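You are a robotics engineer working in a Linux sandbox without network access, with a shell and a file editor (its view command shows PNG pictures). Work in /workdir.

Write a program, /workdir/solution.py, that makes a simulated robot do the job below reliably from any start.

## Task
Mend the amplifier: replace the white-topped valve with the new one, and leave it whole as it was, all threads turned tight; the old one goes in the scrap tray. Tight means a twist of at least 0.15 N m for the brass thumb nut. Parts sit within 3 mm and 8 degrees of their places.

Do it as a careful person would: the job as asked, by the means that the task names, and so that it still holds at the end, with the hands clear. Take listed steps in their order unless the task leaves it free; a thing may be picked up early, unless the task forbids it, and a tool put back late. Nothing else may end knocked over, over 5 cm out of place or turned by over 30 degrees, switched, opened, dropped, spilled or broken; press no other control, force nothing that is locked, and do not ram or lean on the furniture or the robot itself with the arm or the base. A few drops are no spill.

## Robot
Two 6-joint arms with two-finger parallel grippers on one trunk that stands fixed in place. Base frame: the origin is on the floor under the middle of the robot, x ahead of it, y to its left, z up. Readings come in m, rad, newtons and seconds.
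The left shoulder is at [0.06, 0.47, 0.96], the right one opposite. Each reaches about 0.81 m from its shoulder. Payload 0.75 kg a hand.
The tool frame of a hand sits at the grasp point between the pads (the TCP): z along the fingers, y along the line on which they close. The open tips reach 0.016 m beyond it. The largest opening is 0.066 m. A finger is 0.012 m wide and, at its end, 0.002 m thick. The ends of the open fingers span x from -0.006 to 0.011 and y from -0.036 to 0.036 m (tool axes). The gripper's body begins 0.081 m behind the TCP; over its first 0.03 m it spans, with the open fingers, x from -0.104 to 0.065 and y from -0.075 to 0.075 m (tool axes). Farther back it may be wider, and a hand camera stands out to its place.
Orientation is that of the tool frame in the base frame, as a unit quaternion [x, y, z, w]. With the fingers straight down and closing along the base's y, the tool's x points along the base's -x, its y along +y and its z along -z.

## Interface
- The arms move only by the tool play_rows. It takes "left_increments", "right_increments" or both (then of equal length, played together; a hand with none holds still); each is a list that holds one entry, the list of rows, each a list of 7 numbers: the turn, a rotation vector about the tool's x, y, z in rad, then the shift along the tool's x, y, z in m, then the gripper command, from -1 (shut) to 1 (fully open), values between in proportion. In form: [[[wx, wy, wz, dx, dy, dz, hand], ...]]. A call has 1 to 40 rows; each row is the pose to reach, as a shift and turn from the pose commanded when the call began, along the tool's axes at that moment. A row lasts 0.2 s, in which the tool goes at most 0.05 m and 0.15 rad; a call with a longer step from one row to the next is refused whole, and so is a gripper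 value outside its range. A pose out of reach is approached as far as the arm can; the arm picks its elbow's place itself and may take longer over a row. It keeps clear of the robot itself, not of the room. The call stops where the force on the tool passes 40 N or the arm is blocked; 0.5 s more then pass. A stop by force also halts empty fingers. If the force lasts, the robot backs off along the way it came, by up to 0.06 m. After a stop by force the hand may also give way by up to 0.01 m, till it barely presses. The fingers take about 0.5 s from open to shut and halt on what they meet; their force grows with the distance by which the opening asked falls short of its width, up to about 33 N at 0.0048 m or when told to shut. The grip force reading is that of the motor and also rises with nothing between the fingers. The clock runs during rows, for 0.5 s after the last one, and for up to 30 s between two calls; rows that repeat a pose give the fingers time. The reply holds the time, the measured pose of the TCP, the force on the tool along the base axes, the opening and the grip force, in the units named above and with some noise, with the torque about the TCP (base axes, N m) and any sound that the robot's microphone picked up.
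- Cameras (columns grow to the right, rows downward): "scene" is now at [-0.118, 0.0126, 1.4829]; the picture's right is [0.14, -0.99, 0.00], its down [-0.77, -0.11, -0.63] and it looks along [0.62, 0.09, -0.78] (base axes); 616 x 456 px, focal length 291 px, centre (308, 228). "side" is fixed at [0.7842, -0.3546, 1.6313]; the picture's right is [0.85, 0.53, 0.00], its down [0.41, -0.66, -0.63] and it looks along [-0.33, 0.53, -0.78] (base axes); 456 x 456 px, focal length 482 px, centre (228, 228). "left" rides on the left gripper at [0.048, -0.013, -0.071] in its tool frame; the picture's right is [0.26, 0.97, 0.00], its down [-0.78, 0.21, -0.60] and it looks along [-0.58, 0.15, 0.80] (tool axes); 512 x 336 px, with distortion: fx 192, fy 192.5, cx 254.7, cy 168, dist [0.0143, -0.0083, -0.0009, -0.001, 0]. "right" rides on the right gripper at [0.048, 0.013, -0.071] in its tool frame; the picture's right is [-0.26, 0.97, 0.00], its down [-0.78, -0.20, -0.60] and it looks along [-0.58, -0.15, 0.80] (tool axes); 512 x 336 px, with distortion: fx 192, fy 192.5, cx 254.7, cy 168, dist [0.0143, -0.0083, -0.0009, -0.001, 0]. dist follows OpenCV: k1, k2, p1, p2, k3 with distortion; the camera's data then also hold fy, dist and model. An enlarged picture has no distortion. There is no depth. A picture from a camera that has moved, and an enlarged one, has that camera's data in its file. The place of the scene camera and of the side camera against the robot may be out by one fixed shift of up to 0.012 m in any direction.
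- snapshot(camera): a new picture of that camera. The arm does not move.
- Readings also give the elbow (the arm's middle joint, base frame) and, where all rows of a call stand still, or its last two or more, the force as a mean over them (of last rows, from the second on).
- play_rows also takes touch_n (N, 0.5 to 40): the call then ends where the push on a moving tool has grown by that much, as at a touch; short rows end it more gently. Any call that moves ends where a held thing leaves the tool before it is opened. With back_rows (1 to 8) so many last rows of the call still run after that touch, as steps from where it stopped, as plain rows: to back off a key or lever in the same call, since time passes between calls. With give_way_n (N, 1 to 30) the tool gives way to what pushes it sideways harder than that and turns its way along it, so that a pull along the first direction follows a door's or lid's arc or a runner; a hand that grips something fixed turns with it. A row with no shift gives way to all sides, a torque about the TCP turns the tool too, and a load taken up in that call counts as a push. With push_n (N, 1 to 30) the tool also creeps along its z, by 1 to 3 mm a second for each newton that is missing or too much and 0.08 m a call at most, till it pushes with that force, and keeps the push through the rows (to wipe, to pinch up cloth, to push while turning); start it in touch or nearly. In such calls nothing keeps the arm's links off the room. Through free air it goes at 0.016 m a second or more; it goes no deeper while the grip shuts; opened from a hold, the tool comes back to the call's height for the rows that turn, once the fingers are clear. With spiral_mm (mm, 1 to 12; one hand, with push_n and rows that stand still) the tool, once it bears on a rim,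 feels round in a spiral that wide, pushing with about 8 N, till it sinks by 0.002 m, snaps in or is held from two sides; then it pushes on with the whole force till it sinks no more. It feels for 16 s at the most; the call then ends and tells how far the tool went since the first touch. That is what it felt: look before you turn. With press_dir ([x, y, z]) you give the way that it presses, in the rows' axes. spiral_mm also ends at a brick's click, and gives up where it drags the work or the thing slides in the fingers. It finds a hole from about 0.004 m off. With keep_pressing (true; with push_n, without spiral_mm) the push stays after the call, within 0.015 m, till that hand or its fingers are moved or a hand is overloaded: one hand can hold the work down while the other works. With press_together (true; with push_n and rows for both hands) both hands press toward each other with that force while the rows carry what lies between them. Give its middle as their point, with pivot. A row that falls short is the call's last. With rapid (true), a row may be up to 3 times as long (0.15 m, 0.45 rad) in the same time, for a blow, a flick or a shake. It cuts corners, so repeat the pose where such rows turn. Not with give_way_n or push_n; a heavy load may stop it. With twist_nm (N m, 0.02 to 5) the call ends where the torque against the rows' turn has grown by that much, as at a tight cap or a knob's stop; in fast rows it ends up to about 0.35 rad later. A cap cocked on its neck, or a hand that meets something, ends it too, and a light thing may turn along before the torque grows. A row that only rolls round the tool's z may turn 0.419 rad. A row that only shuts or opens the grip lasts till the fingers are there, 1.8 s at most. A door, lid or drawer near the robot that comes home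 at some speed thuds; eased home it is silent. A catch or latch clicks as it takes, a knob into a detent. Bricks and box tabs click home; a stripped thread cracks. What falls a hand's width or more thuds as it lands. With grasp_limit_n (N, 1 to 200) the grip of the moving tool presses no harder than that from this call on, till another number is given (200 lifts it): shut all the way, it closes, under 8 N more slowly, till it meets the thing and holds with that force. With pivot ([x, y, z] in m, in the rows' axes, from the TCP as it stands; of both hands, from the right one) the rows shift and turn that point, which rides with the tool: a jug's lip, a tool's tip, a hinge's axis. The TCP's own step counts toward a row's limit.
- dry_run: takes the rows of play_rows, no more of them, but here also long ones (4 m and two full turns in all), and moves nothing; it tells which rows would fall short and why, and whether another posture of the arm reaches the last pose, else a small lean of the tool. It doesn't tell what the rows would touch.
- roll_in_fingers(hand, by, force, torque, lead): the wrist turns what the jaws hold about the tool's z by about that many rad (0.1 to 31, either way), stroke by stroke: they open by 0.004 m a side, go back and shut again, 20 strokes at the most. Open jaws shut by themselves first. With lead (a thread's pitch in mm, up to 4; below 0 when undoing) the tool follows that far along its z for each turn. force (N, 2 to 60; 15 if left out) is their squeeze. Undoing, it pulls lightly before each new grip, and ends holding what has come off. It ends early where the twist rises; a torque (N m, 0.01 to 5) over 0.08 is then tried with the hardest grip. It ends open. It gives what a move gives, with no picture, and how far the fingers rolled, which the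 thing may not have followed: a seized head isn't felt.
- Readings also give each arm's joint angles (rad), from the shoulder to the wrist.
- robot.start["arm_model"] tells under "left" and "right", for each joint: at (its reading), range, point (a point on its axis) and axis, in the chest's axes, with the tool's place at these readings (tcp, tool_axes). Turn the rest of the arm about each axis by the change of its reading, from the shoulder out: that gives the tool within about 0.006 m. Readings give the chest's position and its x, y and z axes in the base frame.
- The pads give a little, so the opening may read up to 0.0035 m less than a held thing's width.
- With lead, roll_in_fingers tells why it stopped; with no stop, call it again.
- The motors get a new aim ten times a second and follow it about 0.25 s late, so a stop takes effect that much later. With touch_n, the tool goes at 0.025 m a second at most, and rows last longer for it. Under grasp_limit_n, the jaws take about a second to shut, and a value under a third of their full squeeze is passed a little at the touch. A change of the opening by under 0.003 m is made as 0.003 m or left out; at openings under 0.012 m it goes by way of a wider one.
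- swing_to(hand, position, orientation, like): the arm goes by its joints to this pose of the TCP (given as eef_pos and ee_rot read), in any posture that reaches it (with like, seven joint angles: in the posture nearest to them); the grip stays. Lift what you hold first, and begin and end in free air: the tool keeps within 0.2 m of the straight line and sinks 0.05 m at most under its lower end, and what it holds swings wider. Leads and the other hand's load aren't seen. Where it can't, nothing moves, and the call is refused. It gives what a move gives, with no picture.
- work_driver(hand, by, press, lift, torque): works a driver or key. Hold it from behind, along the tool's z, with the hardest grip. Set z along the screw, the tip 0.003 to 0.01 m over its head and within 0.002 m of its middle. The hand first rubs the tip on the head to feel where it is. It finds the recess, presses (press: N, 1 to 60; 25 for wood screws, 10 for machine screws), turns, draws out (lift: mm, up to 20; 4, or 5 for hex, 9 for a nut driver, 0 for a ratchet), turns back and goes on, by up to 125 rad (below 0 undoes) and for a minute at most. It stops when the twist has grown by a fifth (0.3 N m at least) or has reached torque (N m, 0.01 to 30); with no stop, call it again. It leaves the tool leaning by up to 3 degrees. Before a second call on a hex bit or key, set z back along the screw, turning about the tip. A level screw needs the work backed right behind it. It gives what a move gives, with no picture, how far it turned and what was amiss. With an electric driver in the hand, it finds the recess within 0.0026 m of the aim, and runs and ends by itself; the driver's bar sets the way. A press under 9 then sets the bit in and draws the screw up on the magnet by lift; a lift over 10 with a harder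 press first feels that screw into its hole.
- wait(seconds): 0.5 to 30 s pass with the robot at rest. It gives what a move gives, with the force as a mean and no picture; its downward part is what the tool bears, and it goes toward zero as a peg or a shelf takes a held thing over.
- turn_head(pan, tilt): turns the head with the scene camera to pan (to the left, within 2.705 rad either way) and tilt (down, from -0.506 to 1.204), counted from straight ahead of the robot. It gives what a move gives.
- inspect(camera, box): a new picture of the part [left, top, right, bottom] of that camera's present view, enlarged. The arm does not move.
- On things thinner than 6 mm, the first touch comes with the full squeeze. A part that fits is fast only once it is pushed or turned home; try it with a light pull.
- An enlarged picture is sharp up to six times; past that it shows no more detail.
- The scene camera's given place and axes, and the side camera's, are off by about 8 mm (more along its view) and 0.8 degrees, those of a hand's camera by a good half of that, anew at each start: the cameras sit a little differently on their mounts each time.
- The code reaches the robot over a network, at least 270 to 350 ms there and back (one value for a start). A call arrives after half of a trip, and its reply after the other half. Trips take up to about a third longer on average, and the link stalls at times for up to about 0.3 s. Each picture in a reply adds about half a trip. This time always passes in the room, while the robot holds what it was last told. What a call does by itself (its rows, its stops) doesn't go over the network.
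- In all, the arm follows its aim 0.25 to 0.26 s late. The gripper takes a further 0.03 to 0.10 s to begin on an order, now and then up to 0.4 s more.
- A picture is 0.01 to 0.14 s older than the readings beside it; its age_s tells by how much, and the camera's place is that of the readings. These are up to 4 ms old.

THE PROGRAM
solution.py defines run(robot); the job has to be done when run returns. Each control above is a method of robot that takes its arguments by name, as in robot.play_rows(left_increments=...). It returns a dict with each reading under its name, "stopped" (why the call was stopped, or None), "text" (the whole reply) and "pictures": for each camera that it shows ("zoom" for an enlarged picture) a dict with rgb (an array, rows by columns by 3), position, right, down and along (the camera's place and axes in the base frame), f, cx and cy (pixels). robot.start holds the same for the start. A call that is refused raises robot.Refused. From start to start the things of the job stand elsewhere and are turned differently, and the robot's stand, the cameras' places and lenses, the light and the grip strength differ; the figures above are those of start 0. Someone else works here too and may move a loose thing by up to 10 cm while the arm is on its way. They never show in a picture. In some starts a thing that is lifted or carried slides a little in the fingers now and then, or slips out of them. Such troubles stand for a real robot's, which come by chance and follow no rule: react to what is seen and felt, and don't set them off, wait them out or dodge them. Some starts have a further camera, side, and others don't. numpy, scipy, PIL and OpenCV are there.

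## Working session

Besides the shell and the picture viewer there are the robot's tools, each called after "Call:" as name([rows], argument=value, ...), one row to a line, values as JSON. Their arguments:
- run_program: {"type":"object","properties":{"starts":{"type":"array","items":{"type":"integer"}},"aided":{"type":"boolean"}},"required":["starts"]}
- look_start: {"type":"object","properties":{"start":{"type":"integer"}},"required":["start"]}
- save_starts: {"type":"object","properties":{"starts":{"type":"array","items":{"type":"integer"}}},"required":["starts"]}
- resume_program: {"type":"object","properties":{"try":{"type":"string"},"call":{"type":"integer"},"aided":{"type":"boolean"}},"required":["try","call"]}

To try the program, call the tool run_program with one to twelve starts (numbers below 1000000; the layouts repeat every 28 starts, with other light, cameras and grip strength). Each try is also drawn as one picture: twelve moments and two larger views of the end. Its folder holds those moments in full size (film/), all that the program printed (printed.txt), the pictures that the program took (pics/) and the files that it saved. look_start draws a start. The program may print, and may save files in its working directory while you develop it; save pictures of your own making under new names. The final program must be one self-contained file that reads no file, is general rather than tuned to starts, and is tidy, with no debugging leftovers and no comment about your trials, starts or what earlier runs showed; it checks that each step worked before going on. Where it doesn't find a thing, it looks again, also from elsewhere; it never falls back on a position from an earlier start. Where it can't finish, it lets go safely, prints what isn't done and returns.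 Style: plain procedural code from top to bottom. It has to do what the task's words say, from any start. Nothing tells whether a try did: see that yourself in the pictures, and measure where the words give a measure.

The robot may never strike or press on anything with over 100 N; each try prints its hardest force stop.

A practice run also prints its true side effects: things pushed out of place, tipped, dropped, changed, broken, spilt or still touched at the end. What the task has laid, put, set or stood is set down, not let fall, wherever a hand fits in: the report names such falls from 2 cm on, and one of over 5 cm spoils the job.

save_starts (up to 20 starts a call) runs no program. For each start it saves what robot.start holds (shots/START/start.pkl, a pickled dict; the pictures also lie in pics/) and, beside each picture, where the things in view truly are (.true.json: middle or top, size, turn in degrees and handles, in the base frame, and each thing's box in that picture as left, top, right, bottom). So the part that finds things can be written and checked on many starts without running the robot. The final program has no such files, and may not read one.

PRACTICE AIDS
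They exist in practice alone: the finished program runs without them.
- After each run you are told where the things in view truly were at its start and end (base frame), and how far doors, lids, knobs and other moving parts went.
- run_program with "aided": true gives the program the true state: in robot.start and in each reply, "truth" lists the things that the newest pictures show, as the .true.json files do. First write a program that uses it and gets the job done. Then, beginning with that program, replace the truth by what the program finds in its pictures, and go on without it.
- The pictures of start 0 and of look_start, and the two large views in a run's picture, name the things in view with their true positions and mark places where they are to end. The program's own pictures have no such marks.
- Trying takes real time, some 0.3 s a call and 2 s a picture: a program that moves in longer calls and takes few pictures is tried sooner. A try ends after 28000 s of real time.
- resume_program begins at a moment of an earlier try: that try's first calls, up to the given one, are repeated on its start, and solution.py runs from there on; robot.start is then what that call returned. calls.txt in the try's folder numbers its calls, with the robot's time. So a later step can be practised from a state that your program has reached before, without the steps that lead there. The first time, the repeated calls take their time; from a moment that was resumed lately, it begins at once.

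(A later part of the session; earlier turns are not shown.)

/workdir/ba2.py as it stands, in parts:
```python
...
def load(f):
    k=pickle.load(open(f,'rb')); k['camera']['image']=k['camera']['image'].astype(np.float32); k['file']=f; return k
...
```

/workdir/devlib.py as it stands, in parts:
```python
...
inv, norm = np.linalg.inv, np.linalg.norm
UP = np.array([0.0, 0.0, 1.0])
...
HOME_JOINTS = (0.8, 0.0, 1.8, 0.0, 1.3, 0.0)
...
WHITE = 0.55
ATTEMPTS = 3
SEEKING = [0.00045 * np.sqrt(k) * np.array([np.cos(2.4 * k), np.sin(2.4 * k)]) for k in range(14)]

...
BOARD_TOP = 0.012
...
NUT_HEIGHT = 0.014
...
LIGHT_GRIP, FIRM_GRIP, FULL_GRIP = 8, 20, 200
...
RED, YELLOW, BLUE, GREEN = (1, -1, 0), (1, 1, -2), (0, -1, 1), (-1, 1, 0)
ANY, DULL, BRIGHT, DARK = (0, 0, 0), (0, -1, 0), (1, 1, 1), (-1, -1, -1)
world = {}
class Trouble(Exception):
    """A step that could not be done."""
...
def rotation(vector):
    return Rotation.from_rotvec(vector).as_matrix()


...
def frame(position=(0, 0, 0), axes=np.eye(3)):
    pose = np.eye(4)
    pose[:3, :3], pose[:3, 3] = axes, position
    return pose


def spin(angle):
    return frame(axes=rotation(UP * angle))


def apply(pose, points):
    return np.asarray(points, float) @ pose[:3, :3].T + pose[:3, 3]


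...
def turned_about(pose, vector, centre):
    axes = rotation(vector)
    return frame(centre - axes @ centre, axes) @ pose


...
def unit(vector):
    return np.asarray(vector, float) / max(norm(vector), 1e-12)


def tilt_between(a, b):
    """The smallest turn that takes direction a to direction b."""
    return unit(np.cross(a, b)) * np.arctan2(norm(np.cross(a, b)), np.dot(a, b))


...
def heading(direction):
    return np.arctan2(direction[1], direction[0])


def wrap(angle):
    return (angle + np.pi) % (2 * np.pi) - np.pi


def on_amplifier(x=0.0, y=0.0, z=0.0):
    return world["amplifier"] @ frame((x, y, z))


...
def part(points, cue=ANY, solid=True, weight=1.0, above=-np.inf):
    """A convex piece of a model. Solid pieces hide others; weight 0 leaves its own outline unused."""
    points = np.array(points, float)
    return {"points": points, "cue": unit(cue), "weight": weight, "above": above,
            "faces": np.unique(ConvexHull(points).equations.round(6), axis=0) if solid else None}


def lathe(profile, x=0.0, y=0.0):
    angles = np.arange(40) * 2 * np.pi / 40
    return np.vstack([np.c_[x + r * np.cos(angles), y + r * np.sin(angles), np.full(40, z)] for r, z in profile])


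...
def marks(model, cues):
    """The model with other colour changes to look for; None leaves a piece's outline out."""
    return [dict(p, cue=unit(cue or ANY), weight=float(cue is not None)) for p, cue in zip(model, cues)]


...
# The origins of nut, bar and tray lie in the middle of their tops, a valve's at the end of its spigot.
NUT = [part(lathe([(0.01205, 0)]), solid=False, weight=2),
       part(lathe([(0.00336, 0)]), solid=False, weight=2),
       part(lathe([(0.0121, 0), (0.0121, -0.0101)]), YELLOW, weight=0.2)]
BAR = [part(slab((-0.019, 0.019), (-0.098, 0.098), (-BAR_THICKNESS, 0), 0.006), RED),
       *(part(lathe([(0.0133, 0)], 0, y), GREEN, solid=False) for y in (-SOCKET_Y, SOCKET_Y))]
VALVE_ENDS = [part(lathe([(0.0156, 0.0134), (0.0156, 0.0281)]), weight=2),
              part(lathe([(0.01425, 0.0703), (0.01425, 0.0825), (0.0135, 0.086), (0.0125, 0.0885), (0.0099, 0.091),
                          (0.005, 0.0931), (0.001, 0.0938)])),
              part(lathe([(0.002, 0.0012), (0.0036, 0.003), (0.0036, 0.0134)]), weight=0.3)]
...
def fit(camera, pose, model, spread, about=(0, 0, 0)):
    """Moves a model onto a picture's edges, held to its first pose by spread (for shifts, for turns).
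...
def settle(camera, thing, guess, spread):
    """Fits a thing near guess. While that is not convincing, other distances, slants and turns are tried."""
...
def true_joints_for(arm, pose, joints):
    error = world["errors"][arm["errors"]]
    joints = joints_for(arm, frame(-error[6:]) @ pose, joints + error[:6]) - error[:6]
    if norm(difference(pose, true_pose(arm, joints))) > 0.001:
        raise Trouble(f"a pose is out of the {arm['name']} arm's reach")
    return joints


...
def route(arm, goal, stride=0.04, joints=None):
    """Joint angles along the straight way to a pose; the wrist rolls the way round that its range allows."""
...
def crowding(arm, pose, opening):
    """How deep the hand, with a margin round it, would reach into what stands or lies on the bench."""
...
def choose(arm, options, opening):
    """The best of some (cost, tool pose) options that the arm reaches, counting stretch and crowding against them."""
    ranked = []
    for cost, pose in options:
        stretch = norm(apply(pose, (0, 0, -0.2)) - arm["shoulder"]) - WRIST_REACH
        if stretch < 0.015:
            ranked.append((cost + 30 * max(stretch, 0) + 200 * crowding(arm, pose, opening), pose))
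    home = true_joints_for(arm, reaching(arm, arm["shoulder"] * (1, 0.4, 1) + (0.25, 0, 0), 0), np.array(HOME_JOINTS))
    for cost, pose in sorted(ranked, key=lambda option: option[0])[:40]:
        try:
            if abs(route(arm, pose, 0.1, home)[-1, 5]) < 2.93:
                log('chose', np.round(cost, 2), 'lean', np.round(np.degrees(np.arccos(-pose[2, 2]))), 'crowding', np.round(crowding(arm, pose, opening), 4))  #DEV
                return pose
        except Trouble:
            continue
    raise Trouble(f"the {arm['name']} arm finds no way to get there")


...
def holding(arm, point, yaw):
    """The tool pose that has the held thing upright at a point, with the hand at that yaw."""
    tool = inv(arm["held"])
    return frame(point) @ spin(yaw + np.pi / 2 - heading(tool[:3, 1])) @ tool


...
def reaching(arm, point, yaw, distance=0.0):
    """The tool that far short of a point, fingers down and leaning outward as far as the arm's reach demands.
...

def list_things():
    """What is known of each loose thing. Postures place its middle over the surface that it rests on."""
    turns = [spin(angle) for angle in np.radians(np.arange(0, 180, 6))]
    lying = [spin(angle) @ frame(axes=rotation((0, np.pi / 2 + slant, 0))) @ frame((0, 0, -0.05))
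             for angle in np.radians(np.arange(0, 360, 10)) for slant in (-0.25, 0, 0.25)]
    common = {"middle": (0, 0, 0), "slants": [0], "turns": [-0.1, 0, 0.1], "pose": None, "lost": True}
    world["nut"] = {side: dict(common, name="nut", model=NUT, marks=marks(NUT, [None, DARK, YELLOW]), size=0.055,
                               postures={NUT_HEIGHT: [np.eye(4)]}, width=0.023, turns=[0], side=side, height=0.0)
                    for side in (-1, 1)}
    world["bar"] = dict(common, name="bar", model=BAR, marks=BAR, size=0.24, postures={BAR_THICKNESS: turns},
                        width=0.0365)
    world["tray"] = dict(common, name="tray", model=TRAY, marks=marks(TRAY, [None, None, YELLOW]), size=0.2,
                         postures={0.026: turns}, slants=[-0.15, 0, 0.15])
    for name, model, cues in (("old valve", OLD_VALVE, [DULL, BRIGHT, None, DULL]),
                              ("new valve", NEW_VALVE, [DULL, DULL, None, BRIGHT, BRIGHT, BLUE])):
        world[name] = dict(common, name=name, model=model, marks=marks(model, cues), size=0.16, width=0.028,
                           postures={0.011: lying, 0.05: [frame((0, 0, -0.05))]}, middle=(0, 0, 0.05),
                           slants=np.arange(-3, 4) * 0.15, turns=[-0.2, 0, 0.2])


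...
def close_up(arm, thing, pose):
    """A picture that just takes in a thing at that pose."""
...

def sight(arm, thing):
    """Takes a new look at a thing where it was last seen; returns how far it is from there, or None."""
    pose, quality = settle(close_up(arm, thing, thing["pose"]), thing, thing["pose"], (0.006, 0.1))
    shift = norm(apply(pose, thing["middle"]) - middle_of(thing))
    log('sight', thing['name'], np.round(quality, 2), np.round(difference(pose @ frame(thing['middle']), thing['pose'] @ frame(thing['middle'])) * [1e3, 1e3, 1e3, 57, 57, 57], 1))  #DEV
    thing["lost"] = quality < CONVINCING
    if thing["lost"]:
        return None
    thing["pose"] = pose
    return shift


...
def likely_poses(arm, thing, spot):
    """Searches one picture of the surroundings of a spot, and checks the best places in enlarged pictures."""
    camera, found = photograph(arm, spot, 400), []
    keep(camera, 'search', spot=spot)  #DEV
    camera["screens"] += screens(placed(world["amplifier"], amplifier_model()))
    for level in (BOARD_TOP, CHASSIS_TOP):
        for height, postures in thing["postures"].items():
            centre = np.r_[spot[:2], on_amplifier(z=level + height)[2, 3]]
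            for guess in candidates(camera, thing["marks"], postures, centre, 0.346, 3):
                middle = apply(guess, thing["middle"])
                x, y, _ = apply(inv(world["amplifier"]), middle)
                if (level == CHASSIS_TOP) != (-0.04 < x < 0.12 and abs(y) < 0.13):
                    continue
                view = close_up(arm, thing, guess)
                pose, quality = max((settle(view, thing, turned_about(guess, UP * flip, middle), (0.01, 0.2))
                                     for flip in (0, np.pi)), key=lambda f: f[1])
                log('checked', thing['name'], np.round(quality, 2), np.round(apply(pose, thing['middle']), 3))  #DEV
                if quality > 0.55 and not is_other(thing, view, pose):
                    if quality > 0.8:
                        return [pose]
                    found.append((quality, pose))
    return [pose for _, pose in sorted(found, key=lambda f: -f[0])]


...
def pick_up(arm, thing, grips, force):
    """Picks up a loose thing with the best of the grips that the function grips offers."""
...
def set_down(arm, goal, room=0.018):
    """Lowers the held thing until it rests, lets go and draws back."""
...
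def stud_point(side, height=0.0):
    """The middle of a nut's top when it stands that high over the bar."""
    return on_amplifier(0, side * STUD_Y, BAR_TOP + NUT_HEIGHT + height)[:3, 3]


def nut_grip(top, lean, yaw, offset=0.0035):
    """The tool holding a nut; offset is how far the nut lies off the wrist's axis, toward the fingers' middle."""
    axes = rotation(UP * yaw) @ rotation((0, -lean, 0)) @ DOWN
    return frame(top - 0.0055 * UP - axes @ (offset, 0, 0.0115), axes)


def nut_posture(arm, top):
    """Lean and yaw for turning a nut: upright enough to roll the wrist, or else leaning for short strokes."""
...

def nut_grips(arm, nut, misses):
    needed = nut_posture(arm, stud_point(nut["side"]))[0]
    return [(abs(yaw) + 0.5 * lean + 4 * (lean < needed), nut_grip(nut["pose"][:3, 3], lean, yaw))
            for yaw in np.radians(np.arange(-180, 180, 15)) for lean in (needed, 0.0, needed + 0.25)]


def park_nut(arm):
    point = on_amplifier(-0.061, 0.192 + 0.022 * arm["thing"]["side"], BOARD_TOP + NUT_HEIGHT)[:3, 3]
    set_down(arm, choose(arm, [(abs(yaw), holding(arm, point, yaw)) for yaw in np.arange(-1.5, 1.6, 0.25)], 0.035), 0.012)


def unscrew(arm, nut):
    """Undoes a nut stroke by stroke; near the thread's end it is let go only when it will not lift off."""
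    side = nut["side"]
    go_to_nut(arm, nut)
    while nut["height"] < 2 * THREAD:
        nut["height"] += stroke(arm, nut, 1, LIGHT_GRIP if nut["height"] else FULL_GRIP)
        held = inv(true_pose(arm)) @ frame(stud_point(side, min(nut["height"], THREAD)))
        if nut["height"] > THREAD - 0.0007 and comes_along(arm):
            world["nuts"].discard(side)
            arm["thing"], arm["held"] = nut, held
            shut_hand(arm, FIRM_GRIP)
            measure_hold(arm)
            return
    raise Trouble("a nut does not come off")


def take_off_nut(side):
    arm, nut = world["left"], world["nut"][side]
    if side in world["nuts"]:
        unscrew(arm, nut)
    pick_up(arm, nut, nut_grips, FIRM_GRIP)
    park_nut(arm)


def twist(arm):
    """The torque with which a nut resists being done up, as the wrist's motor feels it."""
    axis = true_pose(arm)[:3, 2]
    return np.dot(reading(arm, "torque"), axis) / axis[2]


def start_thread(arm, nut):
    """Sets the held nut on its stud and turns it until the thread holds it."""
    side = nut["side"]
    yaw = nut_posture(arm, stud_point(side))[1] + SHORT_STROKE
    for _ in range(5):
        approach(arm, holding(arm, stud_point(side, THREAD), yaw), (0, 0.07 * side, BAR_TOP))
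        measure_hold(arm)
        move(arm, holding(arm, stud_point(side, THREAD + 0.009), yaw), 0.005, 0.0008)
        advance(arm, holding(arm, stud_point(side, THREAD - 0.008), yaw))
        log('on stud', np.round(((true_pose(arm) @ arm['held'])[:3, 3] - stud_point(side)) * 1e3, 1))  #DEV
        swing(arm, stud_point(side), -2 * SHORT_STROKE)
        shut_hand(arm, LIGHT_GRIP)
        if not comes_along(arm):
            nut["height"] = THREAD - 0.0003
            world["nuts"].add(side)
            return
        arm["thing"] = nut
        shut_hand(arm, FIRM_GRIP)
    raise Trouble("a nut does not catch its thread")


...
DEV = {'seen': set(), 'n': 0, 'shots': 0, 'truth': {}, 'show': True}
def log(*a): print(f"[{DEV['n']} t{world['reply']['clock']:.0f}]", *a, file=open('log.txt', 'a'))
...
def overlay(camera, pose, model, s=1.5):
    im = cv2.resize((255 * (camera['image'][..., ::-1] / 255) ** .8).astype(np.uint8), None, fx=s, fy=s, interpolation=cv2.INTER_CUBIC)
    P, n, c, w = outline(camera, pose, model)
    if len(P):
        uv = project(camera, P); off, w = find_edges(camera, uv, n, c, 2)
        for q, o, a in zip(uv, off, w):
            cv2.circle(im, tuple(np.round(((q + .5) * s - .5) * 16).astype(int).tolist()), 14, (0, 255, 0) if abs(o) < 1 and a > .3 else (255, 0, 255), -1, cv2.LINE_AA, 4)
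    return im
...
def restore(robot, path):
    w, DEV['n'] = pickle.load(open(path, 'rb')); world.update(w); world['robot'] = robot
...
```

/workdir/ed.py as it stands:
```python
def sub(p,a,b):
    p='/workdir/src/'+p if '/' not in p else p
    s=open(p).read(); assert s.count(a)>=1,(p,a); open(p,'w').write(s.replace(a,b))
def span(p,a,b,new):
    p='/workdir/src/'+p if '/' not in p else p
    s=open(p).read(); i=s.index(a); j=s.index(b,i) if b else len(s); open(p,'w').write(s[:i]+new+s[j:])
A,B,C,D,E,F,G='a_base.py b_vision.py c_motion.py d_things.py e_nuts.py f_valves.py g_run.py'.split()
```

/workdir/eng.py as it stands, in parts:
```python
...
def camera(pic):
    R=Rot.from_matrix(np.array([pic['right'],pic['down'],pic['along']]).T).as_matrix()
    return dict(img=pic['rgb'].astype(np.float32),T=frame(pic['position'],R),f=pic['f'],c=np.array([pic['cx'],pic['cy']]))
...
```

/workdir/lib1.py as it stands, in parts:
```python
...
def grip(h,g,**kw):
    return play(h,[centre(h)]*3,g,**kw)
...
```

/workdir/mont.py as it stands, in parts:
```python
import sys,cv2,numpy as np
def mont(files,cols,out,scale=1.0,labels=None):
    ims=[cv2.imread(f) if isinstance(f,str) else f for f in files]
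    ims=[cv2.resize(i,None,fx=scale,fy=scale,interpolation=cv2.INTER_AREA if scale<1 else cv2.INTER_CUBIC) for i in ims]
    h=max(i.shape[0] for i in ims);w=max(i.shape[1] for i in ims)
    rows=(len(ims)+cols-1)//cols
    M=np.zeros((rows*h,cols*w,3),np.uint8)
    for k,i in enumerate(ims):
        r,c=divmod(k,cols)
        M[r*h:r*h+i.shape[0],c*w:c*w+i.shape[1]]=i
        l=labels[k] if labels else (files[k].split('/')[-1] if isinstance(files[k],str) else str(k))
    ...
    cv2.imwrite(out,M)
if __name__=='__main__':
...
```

```bash
cd /workdir; cat > t28.py <<'EOF'
from devlib import *
import devlib,glob
DEV['show']=False
from mont import mont
def model(v):
    rc,re,rh,h,ch,ru,zu=v
    return NUT[:3]+[part(lathe([(rh,-h)]),solid=False,weight=2),part(lathe([(re,-h)]),solid=False),part(lathe([(rc,-0.0101),(rc,-h+ch)])),part(lathe([(ru,-zu)]),solid=False)]
fs=['runs/037_start7/k%04d_nut.pkl'%k for k in (527,529,534,537,546,552)]
K=[pickle.load(open(f,'rb')) for f in fs]
def flipped(p): return p@frame((0,0,-0.005))@frame(axes=rotation((np.pi,0,0)))@frame((0,0,0.005))
v=np.array([.0069,.0063,.00336,.014,.0007,.0116,.0101])
P=[settle(k['camera'],dict(model=model(v),middle=(0,0,-0.005),slants=[0],turns=[0]),flipped(k['guess']),(0.01,0.2))[0] for k in K]
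def score(v): return np.mean([fit(k['camera'],p,model(v),(0.01,0.2),(0,0,-.005))[1] for k,p in zip(K,P)])
best=score(v)
for step in (3e-4,3e-4,1.5e-4,1e-4):
    for i in (0,1,3,4,5,6):
        for s in (-1,1):
            w=v.copy(); w[i]+=s*step
            q=score(w)
            if q>best: best,v=q,w; break
    P=[fit(k['camera'],p,model(v),(0.01,0.2),(0,0,-.005))[0] for k,p in zip(K,P)]; best=score(v)
    print(best,v*1e3)
mont([overlay(k['camera'],p,model(v),1.0) for k,p in zip(K,P)],3,'v/m.png',0.85)
EOF
python3 t28.py
```

```text
0.8421565499757427 [ 6.6   6.3   3.36 14.3   1.   11.6  10.1 ]
0.8305414979823698 [ 6.6   6.3   3.36 14.3   1.   11.6  10.1 ]
0.8465145901841157 [ 6.75  6.3   3.36 14.3   1.   11.75  9.95]
0.8652042142937816 [ 6.85  6.4   3.36 14.3   1.   11.85  9.95]
```

View /workdir/v/m.png

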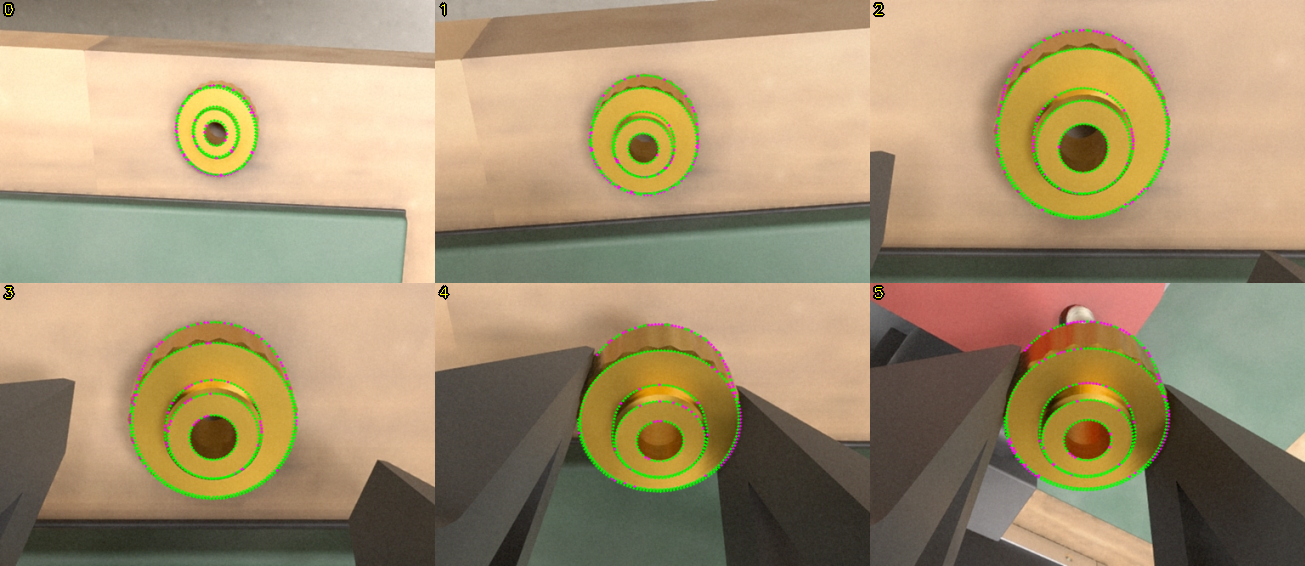

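```bash
cd /workdir; cat > /tmp/p.py <<'EOF'
from ed import *
span(A,'NUT = [part','BAR = [part','''NUT = [part(lathe([(0.01205, 0)]), solid=False, weight=2),
       part(lathe([(0.00336, 0)]), solid=False, weight=2),
       part(lathe([(0.0121, 0), (0.0121, -0.0101)]), YELLOW, weight=0.2),
       part(lathe([(0.00336, -0.0143)]), solid=False, weight=2),
       part(lathe([(0.0064, -0.0143)]), solid=False),
       part(lathe([(0.00685, -0.0101), (0.00685, -0.0133)])),
       part(lathe([(0.01185, -0.01)]), solid=False, weight=0.5)]
''')
EOF
python3 /tmp/p.py; python3 build.py lib; cat > t28.py <<'EOF'
from devlib import *
import devlib,glob
DEV['show']=False
def flipped(p): return p@frame((0,0,-0.005))@frame(axes=rotation((np.pi,0,0)))@frame((0,0,0.005))
for f in sorted(glob.glob('runs/037*/k*_nut.pkl')):
    k=pickle.load(open(f,'rb'))
    th=dict(model=NUT[:3],middle=(0,0,-0.005),slants=[0],turns=[0])
    p,q=settle(k['camera'],th,k['guess'],(0.006,0.1))
    th['model']=NUT
    p1,q1=settle(k['camera'],th,k['guess'],(0.006,0.1))
    p2,q2=settle(k['camera'],th,flipped(k['guess']),(0.006,0.1))
    print(f[9:-8],'d%.0f'%(1e3*norm(k['camera']['pose'][:3,3]-p[:3,3])),'%.2f %.2f %.2f'%(q,q1,q2),'%.1f'%(1e3*norm(p[:3,3]-p1[:3,3])),end=' | ')
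EOF
python3 t28.py | fold -w 220
```

```text
start15/k0020 d105 0.80 0.80 0.30 0.0 | start15/k0062 d87 0.86 0.86 0.35 0.0 | start15/k0082 d103 0.81 0.81 0.33 0.0 | start15/k0125 d87 0.86 0.86 0.40 0.0 | start15/k0386 d124 0.87 0.87 0.24 0.0 | start15/k0389 d101 0.9
0 0.90 0.33 0.0 | start15/k0398 d85 0.87 0.87 0.31 0.0 | start15/k0404 d85 0.84 0.84 0.28 0.0 | start15/k0496 d116 0.62 0.62 0.20 0.0 | start15/k0500 d101 0.77 0.77 0.31 0.0 | start15/k0509 d83 0.85 0.85 0.33 0.0 | start
15/k0515 d83 0.85 0.85 0.31 0.0 | start15/k0603 d106 0.84 0.84 0.35 0.0 | start15/k0610 d104 0.84 0.84 0.29 0.0 | start22/k0020 d114 0.75 0.75 0.39 0.0 | start22/k0061 d90 0.58 0.58 0.38 0.0 | start22/k0079 d113 0.84 0.8
4 0.38 0.0 | start22/k0122 d97 0.85 0.85 0.41 0.0 | start6/k0023 d111 0.87 0.87 0.30 0.0 | start6/k0065 d93 0.85 0.85 0.25 0.0 | start6/k0084 d104 0.86 0.83 0.31 0.0 | start6/k0239 d94 0.93 0.91 0.44 0.1 | start6/k0710 d
132 0.89 0.83 0.34 0.2 | start6/k0712 d110 0.89 0.85 0.35 0.4 | start6/k0724 d92 0.89 0.89 0.43 0.4 | start6/k0730 d91 0.91 0.87 0.41 0.1 | start6/k0959 d130 0.82 0.82 0.18 0.0 | start6/k0963 d111 0.86 0.83 0.32 0.0 | st
art6/k0973 d89 0.87 0.84 0.24 0.3 | start6/k0979 d89 0.86 0.83 0.49 0.0 | start6/k1074 d113 0.84 0.84 0.28 0.0 | start6/k1081 d106 0.88 0.86 0.29 0.1 | start7/k0020 d94 0.69 0.69 0.38 0.0 | start7/k0066 d77 0.85 0.85 0.3
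6 0.0 | start7/k0084 d94 0.76 0.76 0.34 0.0 | start7/k0132 d79 0.78 0.78 0.34 0.0 | start7/k0362 d129 0.17 0.17 0.28 0.0 | start7/k0367 d298 0.86 0.86 0.51 0.0 | start7/k0368 d331 0.91 0.91 0.37 0.0 | start7/k0371 d219 0
.87 0.87 0.49 0.0 | start7/k0376 d114 0.85 0.85 0.31 0.0 | start7/k0381 d93 0.86 0.83 0.35 1.6 | start7/k0390 d77 0.77 0.76 0.40 0.0 | start7/k0396 d77 0.86 0.84 0.45 0.1 | start7/k0504 d120 0.81 0.81 0.25 0.0 | start7/k
0508 d92 0.75 0.75 0.36 0.1 | start7/k0519 d75 0.92 0.89 0.37 0.1 | start7/k0527 d315 0.84 0.84 0.86 0.0 | start7/k0529 d218 0.72 0.72 0.88 0.0 | start7/k0534 d112 0.74 0.74 0.88 0.0 | start7/k0537 d91 0.58 0.58 0.86 0.0
 | start7/k0546 d77 0.50 0.50 0.85 0.0 | start7/k0552 d76 0.66 0.66 0.83 0.0 | start7/k0571 d77 0.69 0.69 0.83 0.0 | start7/k0591 d76 0.68 0.68 0.81 0.0 | start7/k0611 d77 0.69 0.69 0.83 0.0 | start7/k0631 d78 0.62 0.62 
0.84 0.0 | start7/k0651 d78 0.63 0.63 0.81 0.0 | start7/k0671 d78 0.64 0.64 0.81 0.0 | start7/k0691 d78 0.61 0.61 0.79 0.0 | start7/k0714 d78 0.58 0.58 0.83 0.0 | start7/k0733 d77 0.70 0.70 0.80 0.0 | 
```

```bash
cd /workdir; cat > t28.py <<'EOF'
from devlib import *
import devlib,glob
DEV['show']=False
def load(f):
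    k=pickle.load(open(f,'rb')); k['camera']['image']=k['camera']['image'].astype(np.float32); return k
def model(v):
    rc,re,rh,h,ch,ru,zu=v
    return NUT[:3]+[part(lathe([(rh,-h)]),solid=False,weight=2),part(lathe([(re,-h)]),solid=False),part(lathe([(rc,-0.0101),(rc,-h+ch)])),part(lathe([(ru,-zu)]),solid=False,weight=.5)]
K=[load('runs/037_start7/k%04d_nut.pkl'%k) for k in (527,529,534,537,546,552)]
def flipped(p): return p@frame((0,0,-0.005))@frame(axes=rotation((np.pi,0,0)))@frame((0,0,0.005))
v=np.array([.00685,.0064,.00336,.0143,.001,.01185,.01])
P=[settle(k['camera'],dict(model=model(v),middle=(0,0,-0.005),slants=[0],turns=[0]),flipped(k['guess']),(0.01,0.2))[0] for k in K]
def score(v): return np.mean([fit(k['camera'],p,model(v),(0.01,0.2),(0,0,-.005))[1] for k,p in zip(K,P)])
best=score(v)
for step in (3e-4,1.5e-4,1.5e-4,1e-4):
    for i in (0,1,3,4,5,6):
        for s in (-1,1):
            w=v.copy(); w[i]+=s*step
            q=score(w)
            if q>best: best,v=q,w; break
    P=[fit(k['camera'],p,model(v),(0.01,0.2),(0,0,-.005))[0] for k,p in zip(K,P)]; best=score(v)
    print(best,v*1e3)
for f in sorted(glob.glob('runs/037*/k*_nut.pkl')):
    k=load(f)
    th=dict(model=NUT[:3],middle=(0,0,-0.005),slants=[0],turns=[0])
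    p,q=settle(k['camera'],th,k['guess'],(0.006,0.1))
    th['model']=model(v)
    p1,q1=settle(k['camera'],th,k['guess'],(0.006,0.1))
    p2,q2=settle(k['camera'],th,flipped(k['guess']),(0.006,0.1))
    print(f[14:-8],'d%.0f'%(1e3*norm(k['camera']['pose'][:3,3]-p[:3,3])),'%.2f %.2f %.2f'%(q,q1,q2),'%.1f'%(1e3*norm(p[:3,3]-p1[:3,3])),end=' | ')
EOF
python3 t28.py | fold -w 220
```

```text
0.8355570139520124 [ 6.85  6.4   3.36 14.    1.   11.85 10.  ]
0.8486587179938949 [ 6.85  6.4   3.36 13.85  0.85 12.   10.  ]
0.8807186780981139 [ 7.    6.4   3.36 13.85  0.85 12.   10.  ]
0.8996815473059595 [ 7.    6.5   3.36 13.85  0.75 12.   10.  ]
15/k0020 d106 0.90 0.90 0.30 0.0 | 15/k0062 d87 0.92 0.92 0.31 0.0 | 15/k0082 d104 0.88 0.88 0.31 0.0 | 15/k0125 d88 0.88 0.88 0.28 0.0 | 15/k0386 d125 0.95 0.95 0.32 0.0 | 15/k0389 d103 0.95 0.95 0.32 0.0 | 15/k0398 d85
 0.94 0.94 0.27 0.0 | 15/k0404 d85 0.87 0.87 0.22 0.0 | 15/k0496 d121 0.94 0.94 0.27 0.0 | 15/k0500 d102 0.92 0.92 0.27 0.0 | 15/k0509 d83 0.93 0.93 0.30 0.0 | 15/k0515 d83 0.91 0.91 0.28 0.0 | 15/k0603 d106 0.92 0.92 0.
30 0.0 | 15/k0610 d105 0.89 0.89 0.30 0.0 | 22/k0020 d115 0.92 0.92 0.35 0.0 | 22/k0061 d95 0.87 0.87 0.35 0.0 | 22/k0079 d114 0.90 0.90 0.35 0.0 | 22/k0122 d97 0.85 0.85 0.43 0.0 | 6/k0023 d111 0.93 0.93 0.29 0.0 | 6/k0
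065 d93 0.87 0.87 0.32 0.0 | 6/k0084 d104 0.90 0.84 0.33 0.0 | 6/k0239 d95 0.91 0.89 0.51 0.1 | 6/k0710 d132 0.94 0.88 0.31 0.0 | 6/k0712 d110 0.94 0.90 0.34 0.0 | 6/k0724 d92 0.95 0.94 0.39 0.1 | 6/k0730 d92 0.94 0.92 0
.45 0.1 | 6/k0959 d131 0.94 0.92 0.28 0.0 | 6/k0963 d111 0.93 0.91 0.29 0.0 | 6/k0973 d90 0.95 0.93 0.34 0.0 | 6/k0979 d90 0.96 0.92 0.35 0.0 | 6/k1074 d114 0.94 0.94 0.30 0.0 | 6/k1081 d106 0.91 0.85 0.33 0.0 | 7/k0020 
d96 0.92 0.92 0.34 0.0 | 7/k0066 d78 0.90 0.90 0.27 0.0 | 7/k0084 d95 0.88 0.88 0.33 0.0 | 7/k0132 d79 0.85 0.85 0.30 0.0 | 7/k0362 d103 0.10 0.11 0.10 0.1 | 7/k0367 d307 0.98 0.98 0.37 0.0 | 7/k0368 d336 0.98 0.98 0.43 
0.2 | 7/k0371 d222 0.97 0.97 0.38 0.0 | 7/k0376 d114 0.95 0.93 0.32 0.0 | 7/k0381 d94 0.94 0.91 0.35 0.0 | 7/k0390 d76 0.92 0.89 0.35 0.0 | 7/k0396 d76 0.95 0.91 0.32 0.0 | 7/k0504 d119 0.94 0.92 0.33 0.0 | 7/k0508 d94 0
.94 0.91 0.33 0.0 | 7/k0519 d75 0.96 0.94 0.36 0.0 | 7/k0527 d318 0.84 0.84 0.90 0.0 | 7/k0529 d221 0.84 0.84 0.95 0.0 | 7/k0534 d111 0.81 0.81 0.93 0.0 | 7/k0537 d93 0.81 0.81 0.90 0.0 | 7/k0546 d75 0.83 0.83 0.85 0.0 |
 7/k0552 d75 0.77 0.77 0.85 0.0 | 7/k0571 d76 0.73 0.73 0.74 0.0 | 7/k0591 d76 0.75 0.75 0.79 0.0 | 7/k0611 d76 0.73 0.73 0.77 0.0 | 7/k0631 d78 0.69 0.69 0.79 0.0 | 7/k0651 d78 0.73 0.73 0.78 0.0 | 7/k0671 d78 0.72 0.72
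 0.76 0.0 | 7/k0691 d78 0.72 0.72 0.77 0.0 | 7/k0714 d78 0.73 0.73 0.76 0.0 | 7/k0733 d78 0.74 0.74 0.77 0.0 | 
```

```bash
cd /workdir; cat > /tmp/p.py <<'EOF'
from ed import *
span(A,'       part(lathe([(0.00336, -0.0143)])','BAR = [part','''       part(lathe([(0.00336, -0.0139)]), solid=False, weight=2),
       part(lathe([(0.0065, -0.0139)]), solid=False),
       part(lathe([(0.007, -0.0101), (0.007, -0.0132)])),
       part(lathe([(0.012, -0.01)]), solid=False, weight=0.3)]
''')
span(D,'def list_things','    world["bar"] =','''def list_things():
    """What is known of each loose thing. Postures place its middle over the surface that it rests on."""
    turns = [spin(angle) for angle in np.radians(np.arange(0, 180, 6))]
    on_rim = [turn @ frame(axes=rotation((0, np.pi / 2, 0))) @ frame((0, 0, 0.005)) for turn in turns[::2]]
    lying = [spin(angle) @ frame(axes=rotation((0, np.pi / 2 + slant, 0))) @ frame((0, 0, -0.05))
             for angle in np.radians(np.arange(0, 360, 10)) for slant in (-0.25, 0, 0.25)]
    common = {"middle": (0, 0, 0), "slants": [0], "turns": [-0.1, 0, 0.1], "flips": [0], "pose": None, "lost": True}
    world["nut"] = {side: dict(common, name="nut", model=NUT, marks=marks(NUT, [None, DARK, YELLOW]), size=0.055,
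                               postures={0.009: [frame((0, 0, 0.005))], 0.012: on_rim}, middle=(0, 0, -0.005),
                               width=0.023, turns=[0], flips=[0, np.pi], side=side, height=0.0)
                    for side in (-1, 1)}
''')
sub(D,'''slants=np.arange(-3, 4) * 0.15, turns=[-0.2, 0, 0.2])''','''slants=np.arange(-3, 4) * 0.15, turns=[-0.2, 0, 0.2], flips=[0, np.pi])''')
sub(D,'''def sight(arm, thing):
    """Takes a new look at a thing where it was last seen; returns how far it is from there, or None."""
    pose, quality = settle(close_up(arm, thing, thing["pose"]), thing, thing["pose"], (0.006, 0.1))
''','''def settle_either_way(camera, thing, guess, spread):
    """Also tries the thing end for end. A nut's plain top fits either side of it, so seeing its collar counts more."""
    fits = [settle(camera, thing, turned_about(guess, guess[:3, 0] * flip, apply(guess, thing["middle"])), spread)
            for flip in thing["flips"]]
    bonus = 0.1 * (thing["name"] == "nut")
    return max(fits, key=lambda f: f[1] + bonus * (apply(inv(f[0]), camera["pose"][:3, 3])[2] < 0))


def sight(arm, thing):
    """Takes a new look at a thing where it was last seen; returns how far it is from there, or None."""
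    judge = settle_either_way if thing["lost"] or thing["name"] == "nut" else settle
    pose, quality = judge(close_up(arm, thing, thing["pose"]), thing, thing["pose"], (0.006, 0.1))
''')
sub(D,'''                middle = apply(guess, thing["middle"])
                x, y, _ = apply(inv(world["amplifier"]), middle)
''','''                x, y, _ = apply(inv(world["amplifier"]) @ guess, thing["middle"])
''')
sub(D,'''                pose, quality = max((settle(view, thing, turned_about(guess, UP * flip, middle), (0.01, 0.2))
                                     for flip in (0, np.pi)), key=lambda f: f[1])
''','''                pose, quality = settle_either_way(view, thing, guess, (0.01, 0.2))
''')
span(E,'def nut_grips','def unscrew','''def nut_grips(arm, nut, misses):
    """An upright nut is gripped with the lean that its stud needs, any other from as near its top side as can be."""
    axis, top = nut["pose"][:3, 2], apply(nut["pose"], (0, 0, -NUT_HEIGHT / 2)) + NUT_HEIGHT / 2 * UP
    if axis[2] > 0.7:
        needed = nut_posture(arm, stud_point(nut["side"]))[0]
        return [(abs(yaw) + 0.5 * lean + 4 * (lean < needed), nut_grip(top, lean, yaw))
                for yaw in ALL_ROUND for lean in (needed, 0.0, needed + 0.25)]
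    yaws = ALL_ROUND if axis[2] < -0.7 else heading(axis) + np.array([0, np.pi])
    grips = [nut_grip(top, lean, yaw) for yaw in yaws for lean in np.radians(np.arange(-40, 46, 5))]
    return [(4 * grip[:3, 2] @ axis + 0.3 * abs(heading(-grip[:3, 0])), grip) for grip in grips]


def lean_on_nut(arm):
    """How far the hand would lean if it held its nut upright."""
    return np.arctan2(-arm["held"][0, 2], -arm["held"][2, 2])


def park_nut(arm):
    """Sets the held nut on the board: upright if the hand can lean that far, else on its rim, else upside down."""
    lean, options = lean_on_nut(arm), []
    spots = [(-0.061, 0.192 + 0.022 * arm["thing"]["side"])] if -0.2 < lean < 0.6 else [(0.0, 0.2), (0.04, 0.2), (0.08, 0.2)]
    tilts = [(quarter * np.pi / 2 + off, 3 * abs(quarter) + 4 * abs(off)) for quarter in range(-2, 3)
             for off in 0.08 * (np.arange(-2, 3) if quarter else np.arange(-6, 7))]
    for x, y in spots:
        top = on_amplifier(x, y, BOARD_TOP + NUT_HEIGHT)[:3, 3]
        for yaw in ALL_ROUND:
            upright = holding(arm, top, yaw)
            options += [(cost + 0.3 * abs(yaw), turned_about(upright, upright[:3, 1] * tilt, top - 0.004 * UP))
                        for tilt, cost in tilts if abs(wrap(lean + tilt)) < 0.85]
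    set_down(arm, choose(arm, options, 0.035), 0.012)


def pick_up_nut(arm, nut):
    """Picks up a nut, and sets it down for a new grip until it is right side up in a hand that leans as its stud needs."""
    needed = nut_posture(arm, stud_point(nut["side"]))[0]
    for _ in range(6):
        pick_up(arm, nut, nut_grips, FIRM_GRIP)
        log('lean on nut', np.round(np.degrees([lean_on_nut(arm), needed])))  #DEV
        if -0.15 < lean_on_nut(arm) - needed < 0.33:
            return
        park_nut(arm)
    raise Trouble("a nut does not come right side up")


''')
sub(E,'''    pick_up(arm, nut, nut_grips, FIRM_GRIP)
    park_nut(arm)


def twist''','''    pick_up_nut(arm, nut)
    park_nut(arm)


def twist''')
span(E,'''        pick_up(arm, nut, nut_grips, FIRM_GRIP)
        if np.arcsin''','        start_thread(arm, nut)','''        pick_up_nut(arm, nut)
''')
sub(A,'SEEKING =','ALL_ROUND = np.radians(np.arange(-180, 180, 15))\nSEEKING =')
sub(C,'key=lambda option: option[0])[:40]','key=lambda option: option[0])[:250]')
sub(A,'ATTEMPTS = 3','ATTEMPTS = 4')
EOF
python3 /tmp/p.py; python3 build.py lib
cat > t29.py <<'EOF'
from devlib import *
import devlib,time
devlib.log=lambda *a: print('   ',*a)
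def fresh():
    keepers={k:world[k] for k in ('nut','bar','tray','old valve','new valve')}
    list_things()
    for k,o in keepers.items():
        for a,b in ([(o[s],world['nut'][s]) for s in (-1,1)] if k=='nut' else [(o,world[k])]):
            b.update({x:a[x] for x in ('pose','lost','height') if x in a})
for path in ('runs/037_start7/cp_put_on_the_right_nut.pkl','runs/037_start6/cp_put_on_the_right_nut.pkl'):
    restore(None,path); fresh()
    arm,nut=world['left'],world['nut'][1]
    print(path,world['amplifier'][:3,3])
    nut['pose']=on_amplifier(-0.1,0.2,0)@frame(axes=rotation((np.pi,0,0)))
    def fake(arm,goal,room):
        p=goal@arm['held']; print('  set down tool z',goal[:3,2].round(2),'nut axis',p[:3,2].round(2),'at',apply(inv(world['amplifier']),p[:3,3]).round(3))
        z=p[:3,2]; rest=UP*np.sign(z[2]) if abs(z[2])>.7 else unit(z*(1,1,0))
        nut['pose']=turned_about(p,tilt_between(z,rest),apply(p,nut['middle'])); arm['thing']=None
    devlib.set_down=fake
    for k in range(6):
        t=time.time()
        g=choose(arm,nut_grips(arm,nut,0),.041); arm['thing'],arm['held']=nut,inv(g)@nut['pose']
        print('  pick tool z',g[:3,2].round(2),'lean on nut',np.degrees(lean_on_nut(arm)).round(),round(time.time()-t,1))
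        if -0.15<lean_on_nut(arm)-nut_posture(arm,stud_point(1))[0]<.33: break
        park_nut(arm); print(round(time.time()-t,1))
EOF
python3 t29.py
```

```text
runs/037_start7/cp_put_on_the_right_nut.pkl [0.3848 0.1916 0.7806]
    chose 2.99 lean 45.0 crowding 0.0
  pick tool z [ 0.61  0.35 -0.71] lean on nut -135.0 0.3
    chose 6.73 lean 45.0 crowding 0.0033
  set down tool z [ 0.68  0.18 -0.71] nut axis [ 0. -0. -1.] at [0.    0.2   0.018]
0.7
    chose 3.66 lean 45.0 crowding 0.0037
  pick tool z [ 0.68  0.18 -0.71] lean on nut -135.0 0.3
    chose 6.73 lean 45.0 crowding 0.0033
  set down tool z [ 0.68  0.18 -0.71] nut axis [-0. -0. -1.] at [-0.     0.2    0.018]
0.7
    chose 3.66 lean 45.0 crowding 0.0037
  pick tool z [ 0.68  0.18 -0.71] lean on nut -135.0 0.3
    chose 6.73 lean 45.0 crowding 0.0033
  set down tool z [ 0.68  0.18 -0.71] nut axis [-0. -0. -1.] at [0.    0.2   0.018]
0.7
    chose 3.66 lean 45.0 crowding 0.0037
  pick tool z [ 0.68  0.18 -0.71] lean on nut -135.0 0.3
    chose 6.73 lean 45.0 crowding 0.0033
  set down tool z [ 0.68  0.18 -0.71] nut axis [ 0. -0. -1.] at [0.    0.2   0.018]
0.7
    chose 3.66 lean 45.0 crowding 0.0037
  pick tool z [ 0.68  0.18 -0.71] lean on nut -135.0 0.3
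    chose 6.73 lean 45.0 crowding 0.0033
  set down tool z [ 0.68  0.18 -0.71] nut axis [ 0. -0. -1.] at [0.    0.2   0.018]
0.7
    chose 3.66 lean 45.0 crowding 0.0037
  pick tool z [ 0.68  0.18 -0.71] lean on nut -135.0 0.3
    chose 6.73 lean 45.0 crowding 0.0033
  set down tool z [ 0.68  0.18 -0.71] nut axis [ 0. -0. -1.] at [0.    0.2   0.018]
0.7
runs/037_start6/cp_put_on_the_right_nut.pkl [0.3814 0.038  0.7795]
    chose 2.83 lean 45.0 crowding 0.0
  pick tool z [ 0.71  0.   -0.71] lean on nut -135.0 0.3
    chose 6.08 lean 45.0 crowding 0.0
  set down tool z [ 0.68  0.18 -0.71] nut axis [ 0.  0. -1.] at [0.    0.2   0.018]
0.6
    chose 2.91 lean 45.0 crowding 0.0
  pick tool z [ 0.68  0.18 -0.71] lean on nut -135.0 0.3
    chose 6.08 lean 45.0 crowding 0.0
  set down tool z [ 0.68  0.18 -0.71] nut axis [-0. -0. -1.] at [-0.     0.2    0.018]
0.6
    chose 2.91 lean 45.0 crowding 0.0
  pick tool z [ 0.68  0.18 -0.71] lean on nut -135.0 0.3
    chose 6.08 lean 45.0 crowding 0.0
  set down tool z [ 0.68  0.18 -0.71] nut axis [ 0. -0. -1.] at [-0.     0.2    0.018]
0.7
    chose 2.91 lean 45.0 crowding 0.0
  pick tool z [ 0.68  0.18 -0.71] lean on nut -135.0 0.3
    chose 6.08 lean 45.0 crowding 0.0
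  set down tool z [ 0.68  0.18 -0.71] nut axis [-0. -0. -1.] at [-0.     0.2    0.018]
0.7
    chose 2.91 lean 45.0 crowding 0.0
  pick tool z [ 0.68  0.18 -0.71] lean on nut -135.0 0.3
    chose 6.08 lean 45.0 crowding 0.0
  set down tool z [ 0.68  0.18 -0.71] nut axis [ 0. -0. -1.] at [0.    0.2   0.018]
0.7
    chose 2.91 lean 45.0 crowding 0.0
  pick tool z [ 0.68  0.18 -0.71] lean on nut -135.0 0.3
    chose 6.08 lean 45.0 crowding 0.0
  set down tool z [ 0.68  0.18 -0.71] nut axis [ 0. -0. -1.] at [0.    0.2   0.018]
0.7
```

```bash
cd /workdir; sed -i 's/abs(wrap(lean + tilt)) < 0.85/abs(wrap(lean - tilt)) < 0.85/' src/e_nuts.py; python3 build.py lib; python3 t29.py | grep -v "^[0-9]"
```

```text
runs/037_start7/cp_put_on_the_right_nut.pkl [0.3848 0.1916 0.7806]
    chose 2.99 lean 45.0 crowding 0.0
  pick tool z [ 0.61  0.35 -0.71] lean on nut -135.0 0.3
    chose 4.32 lean 45.0 crowding 0.0023
  set down tool z [ 0.68  0.18 -0.71] nut axis [0.97 0.26 0.  ] at [0.004 0.201 0.022]
    chose 2.75 lean 25.0 crowding 0.0049
  pick tool z [ 0.41  0.11 -0.91] lean on nut 115.0 0.0
    chose 3.47 lean 25.0 crowding 0.002
  set down tool z [ 0.41  0.11 -0.91] nut axis [0.97 0.26 0.  ] at [0.004 0.201 0.022]
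    chose 2.75 lean 25.0 crowding 0.0049
  pick tool z [ 0.41  0.11 -0.91] lean on nut 115.0 0.0
    chose 3.47 lean 25.0 crowding 0.002
  set down tool z [ 0.41  0.11 -0.91] nut axis [0.97 0.26 0.  ] at [0.004 0.201 0.022]
    chose 2.75 lean 25.0 crowding 0.0049
  pick tool z [ 0.41  0.11 -0.91] lean on nut 115.0 0.0
    chose 3.47 lean 25.0 crowding 0.002
  set down tool z [ 0.41  0.11 -0.91] nut axis [ 0.97  0.26 -0.  ] at [0.004 0.201 0.022]
    chose 2.75 lean 25.0 crowding 0.0049
  pick tool z [ 0.41  0.11 -0.91] lean on nut 115.0 0.0
    chose 3.47 lean 25.0 crowding 0.002
  set down tool z [ 0.41  0.11 -0.91] nut axis [0.97 0.26 0.  ] at [0.004 0.201 0.022]
    chose 2.75 lean 25.0 crowding 0.0049
  pick tool z [ 0.41  0.11 -0.91] lean on nut 115.0 0.0
    chose 3.47 lean 25.0 crowding 0.002
  set down tool z [ 0.41  0.11 -0.91] nut axis [0.97 0.26 0.  ] at [0.004 0.201 0.022]
runs/037_start6/cp_put_on_the_right_nut.pkl [0.3814 0.038  0.7795]
    chose 2.83 lean 45.0 crowding 0.0
  pick tool z [ 0.71  0.   -0.71] lean on nut -135.0 0.3
    chose 3.86 lean 45.0 crowding 0.0
  set down tool z [ 0.68  0.18 -0.71] nut axis [ 0.97  0.26 -0.  ] at [0.004 0.201 0.022]
    chose 1.77 lean 25.0 crowding 0.0
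  pick tool z [ 0.41  0.11 -0.91] lean on nut 115.0 0.0
    chose 3.08 lean 25.0 crowding 0.0
  set down tool z [ 0.41  0.11 -0.91] nut axis [ 0.97  0.26 -0.  ] at [0.004 0.201 0.022]
    chose 1.77 lean 25.0 crowding 0.0
  pick tool z [ 0.41  0.11 -0.91] lean on nut 115.0 0.0
    chose 3.08 lean 25.0 crowding 0.0
  set down tool z [ 0.41  0.11 -0.91] nut axis [0.97 0.26 0.  ] at [0.004 0.201 0.022]
    chose 1.77 lean 25.0 crowding 0.0
  pick tool z [ 0.41  0.11 -0.91] lean on nut 115.0 0.0
    chose 3.08 lean 25.0 crowding 0.0
  set down tool z [ 0.41  0.11 -0.91] nut axis [0.97 0.26 0.  ] at [0.004 0.201 0.022]
    chose 1.77 lean 25.0 crowding 0.0
  pick tool z [ 0.41  0.11 -0.91] lean on nut 115.0 0.0
    chose 3.08 lean 25.0 crowding 0.0
  set down tool z [ 0.41  0.11 -0.91] nut axis [0.97 0.26 0.  ] at [0.004 0.201 0.022]
    chose 1.77 lean 25.0 crowding 0.0
  pick tool z [ 0.41  0.11 -0.91] lean on nut 115.0 0.0
    chose 3.08 lean 25.0 crowding 0.0
  set down tool z [ 0.41  0.11 -0.91] nut axis [0.97 0.26 0.  ] at [0.004 0.201 0.022]
```

```bash
cd /workdir; cat > t30.py <<'EOF'
from devlib import *
import devlib
restore(None,'runs/037_start6/cp_put_on_the_right_nut.pkl')
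arm=world['left']; print(arm['ranges'].T)
home = true_joints_for(arm, reaching(arm, arm["shoulder"] * (1, 0.4, 1) + (0.25, 0, 0), 0), np.array(HOME_JOINTS)); print(home)
top=on_amplifier(0,.2,.03)[:3,3]
for yaw in (.26,.26+np.pi):
  for lean in np.radians([-45,-30,-15,0,15,30,45]):
    p=nut_grip(top,lean,yaw)
    try: r=np.round(route(arm,p,.1,home)[-1],2)
    except Trouble as e: r=e
    print(round(yaw,2),round(np.degrees(lean)),r,round(crowding(arm,p,.041),4))
EOF
python3 t30.py
```

```text
[[-3.0543 -1.8151  0.0349 -3.0543 -1.8326 -3.0543]
 [ 3.0543  1.2217  3.1067  3.0543  2.1991  3.0543]]
[ 0.8662  0.1221  1.7563 -0.0478  1.2814  0.9127]
0.26 -45 [0.41 0.82 1.35 0.4  1.65 0.59] 0.073
0.26 -30 [0.47 0.66 1.53 0.29 1.39 0.64] 0.049
0.26 -15 [0.54 0.52 1.71 0.16 1.12 0.74] 0.0184
0.26 0 [ 0.64  0.41  1.87 -0.05  0.88  0.95] 0.0106
0.26 15 [ 0.76  0.35  2.01 -0.4   0.69  1.33] 0.0047
0.26 30 [ 0.88  0.34  2.12 -0.92  0.65  1.89] 0.0026
0.26 45 [ 1.    0.4   2.19 -1.35  0.78  2.4 ] 0.0007
3.4 -45 [ 1.02  0.42  2.2  -1.36  0.78 -0.71] 0.0012
3.4 -30 [ 0.9   0.35  2.13 -0.93  0.64 -1.22] 0.0026
3.4 -15 [ 0.77  0.34  2.03 -0.41  0.68 -1.79] 0.003
3.4 0 [ 0.65  0.4   1.89 -0.05  0.87 -2.18] 0.0088
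3.4 15 [ 0.56  0.5   1.73  0.16  1.12 -2.39] 0.0167
3.4 30 [ 0.48  0.64  1.56  0.3   1.38 -2.5 ] 0.0235
3.4 45 [ 0.42  0.8   1.37  0.41  1.65 -2.55] 0.037
```

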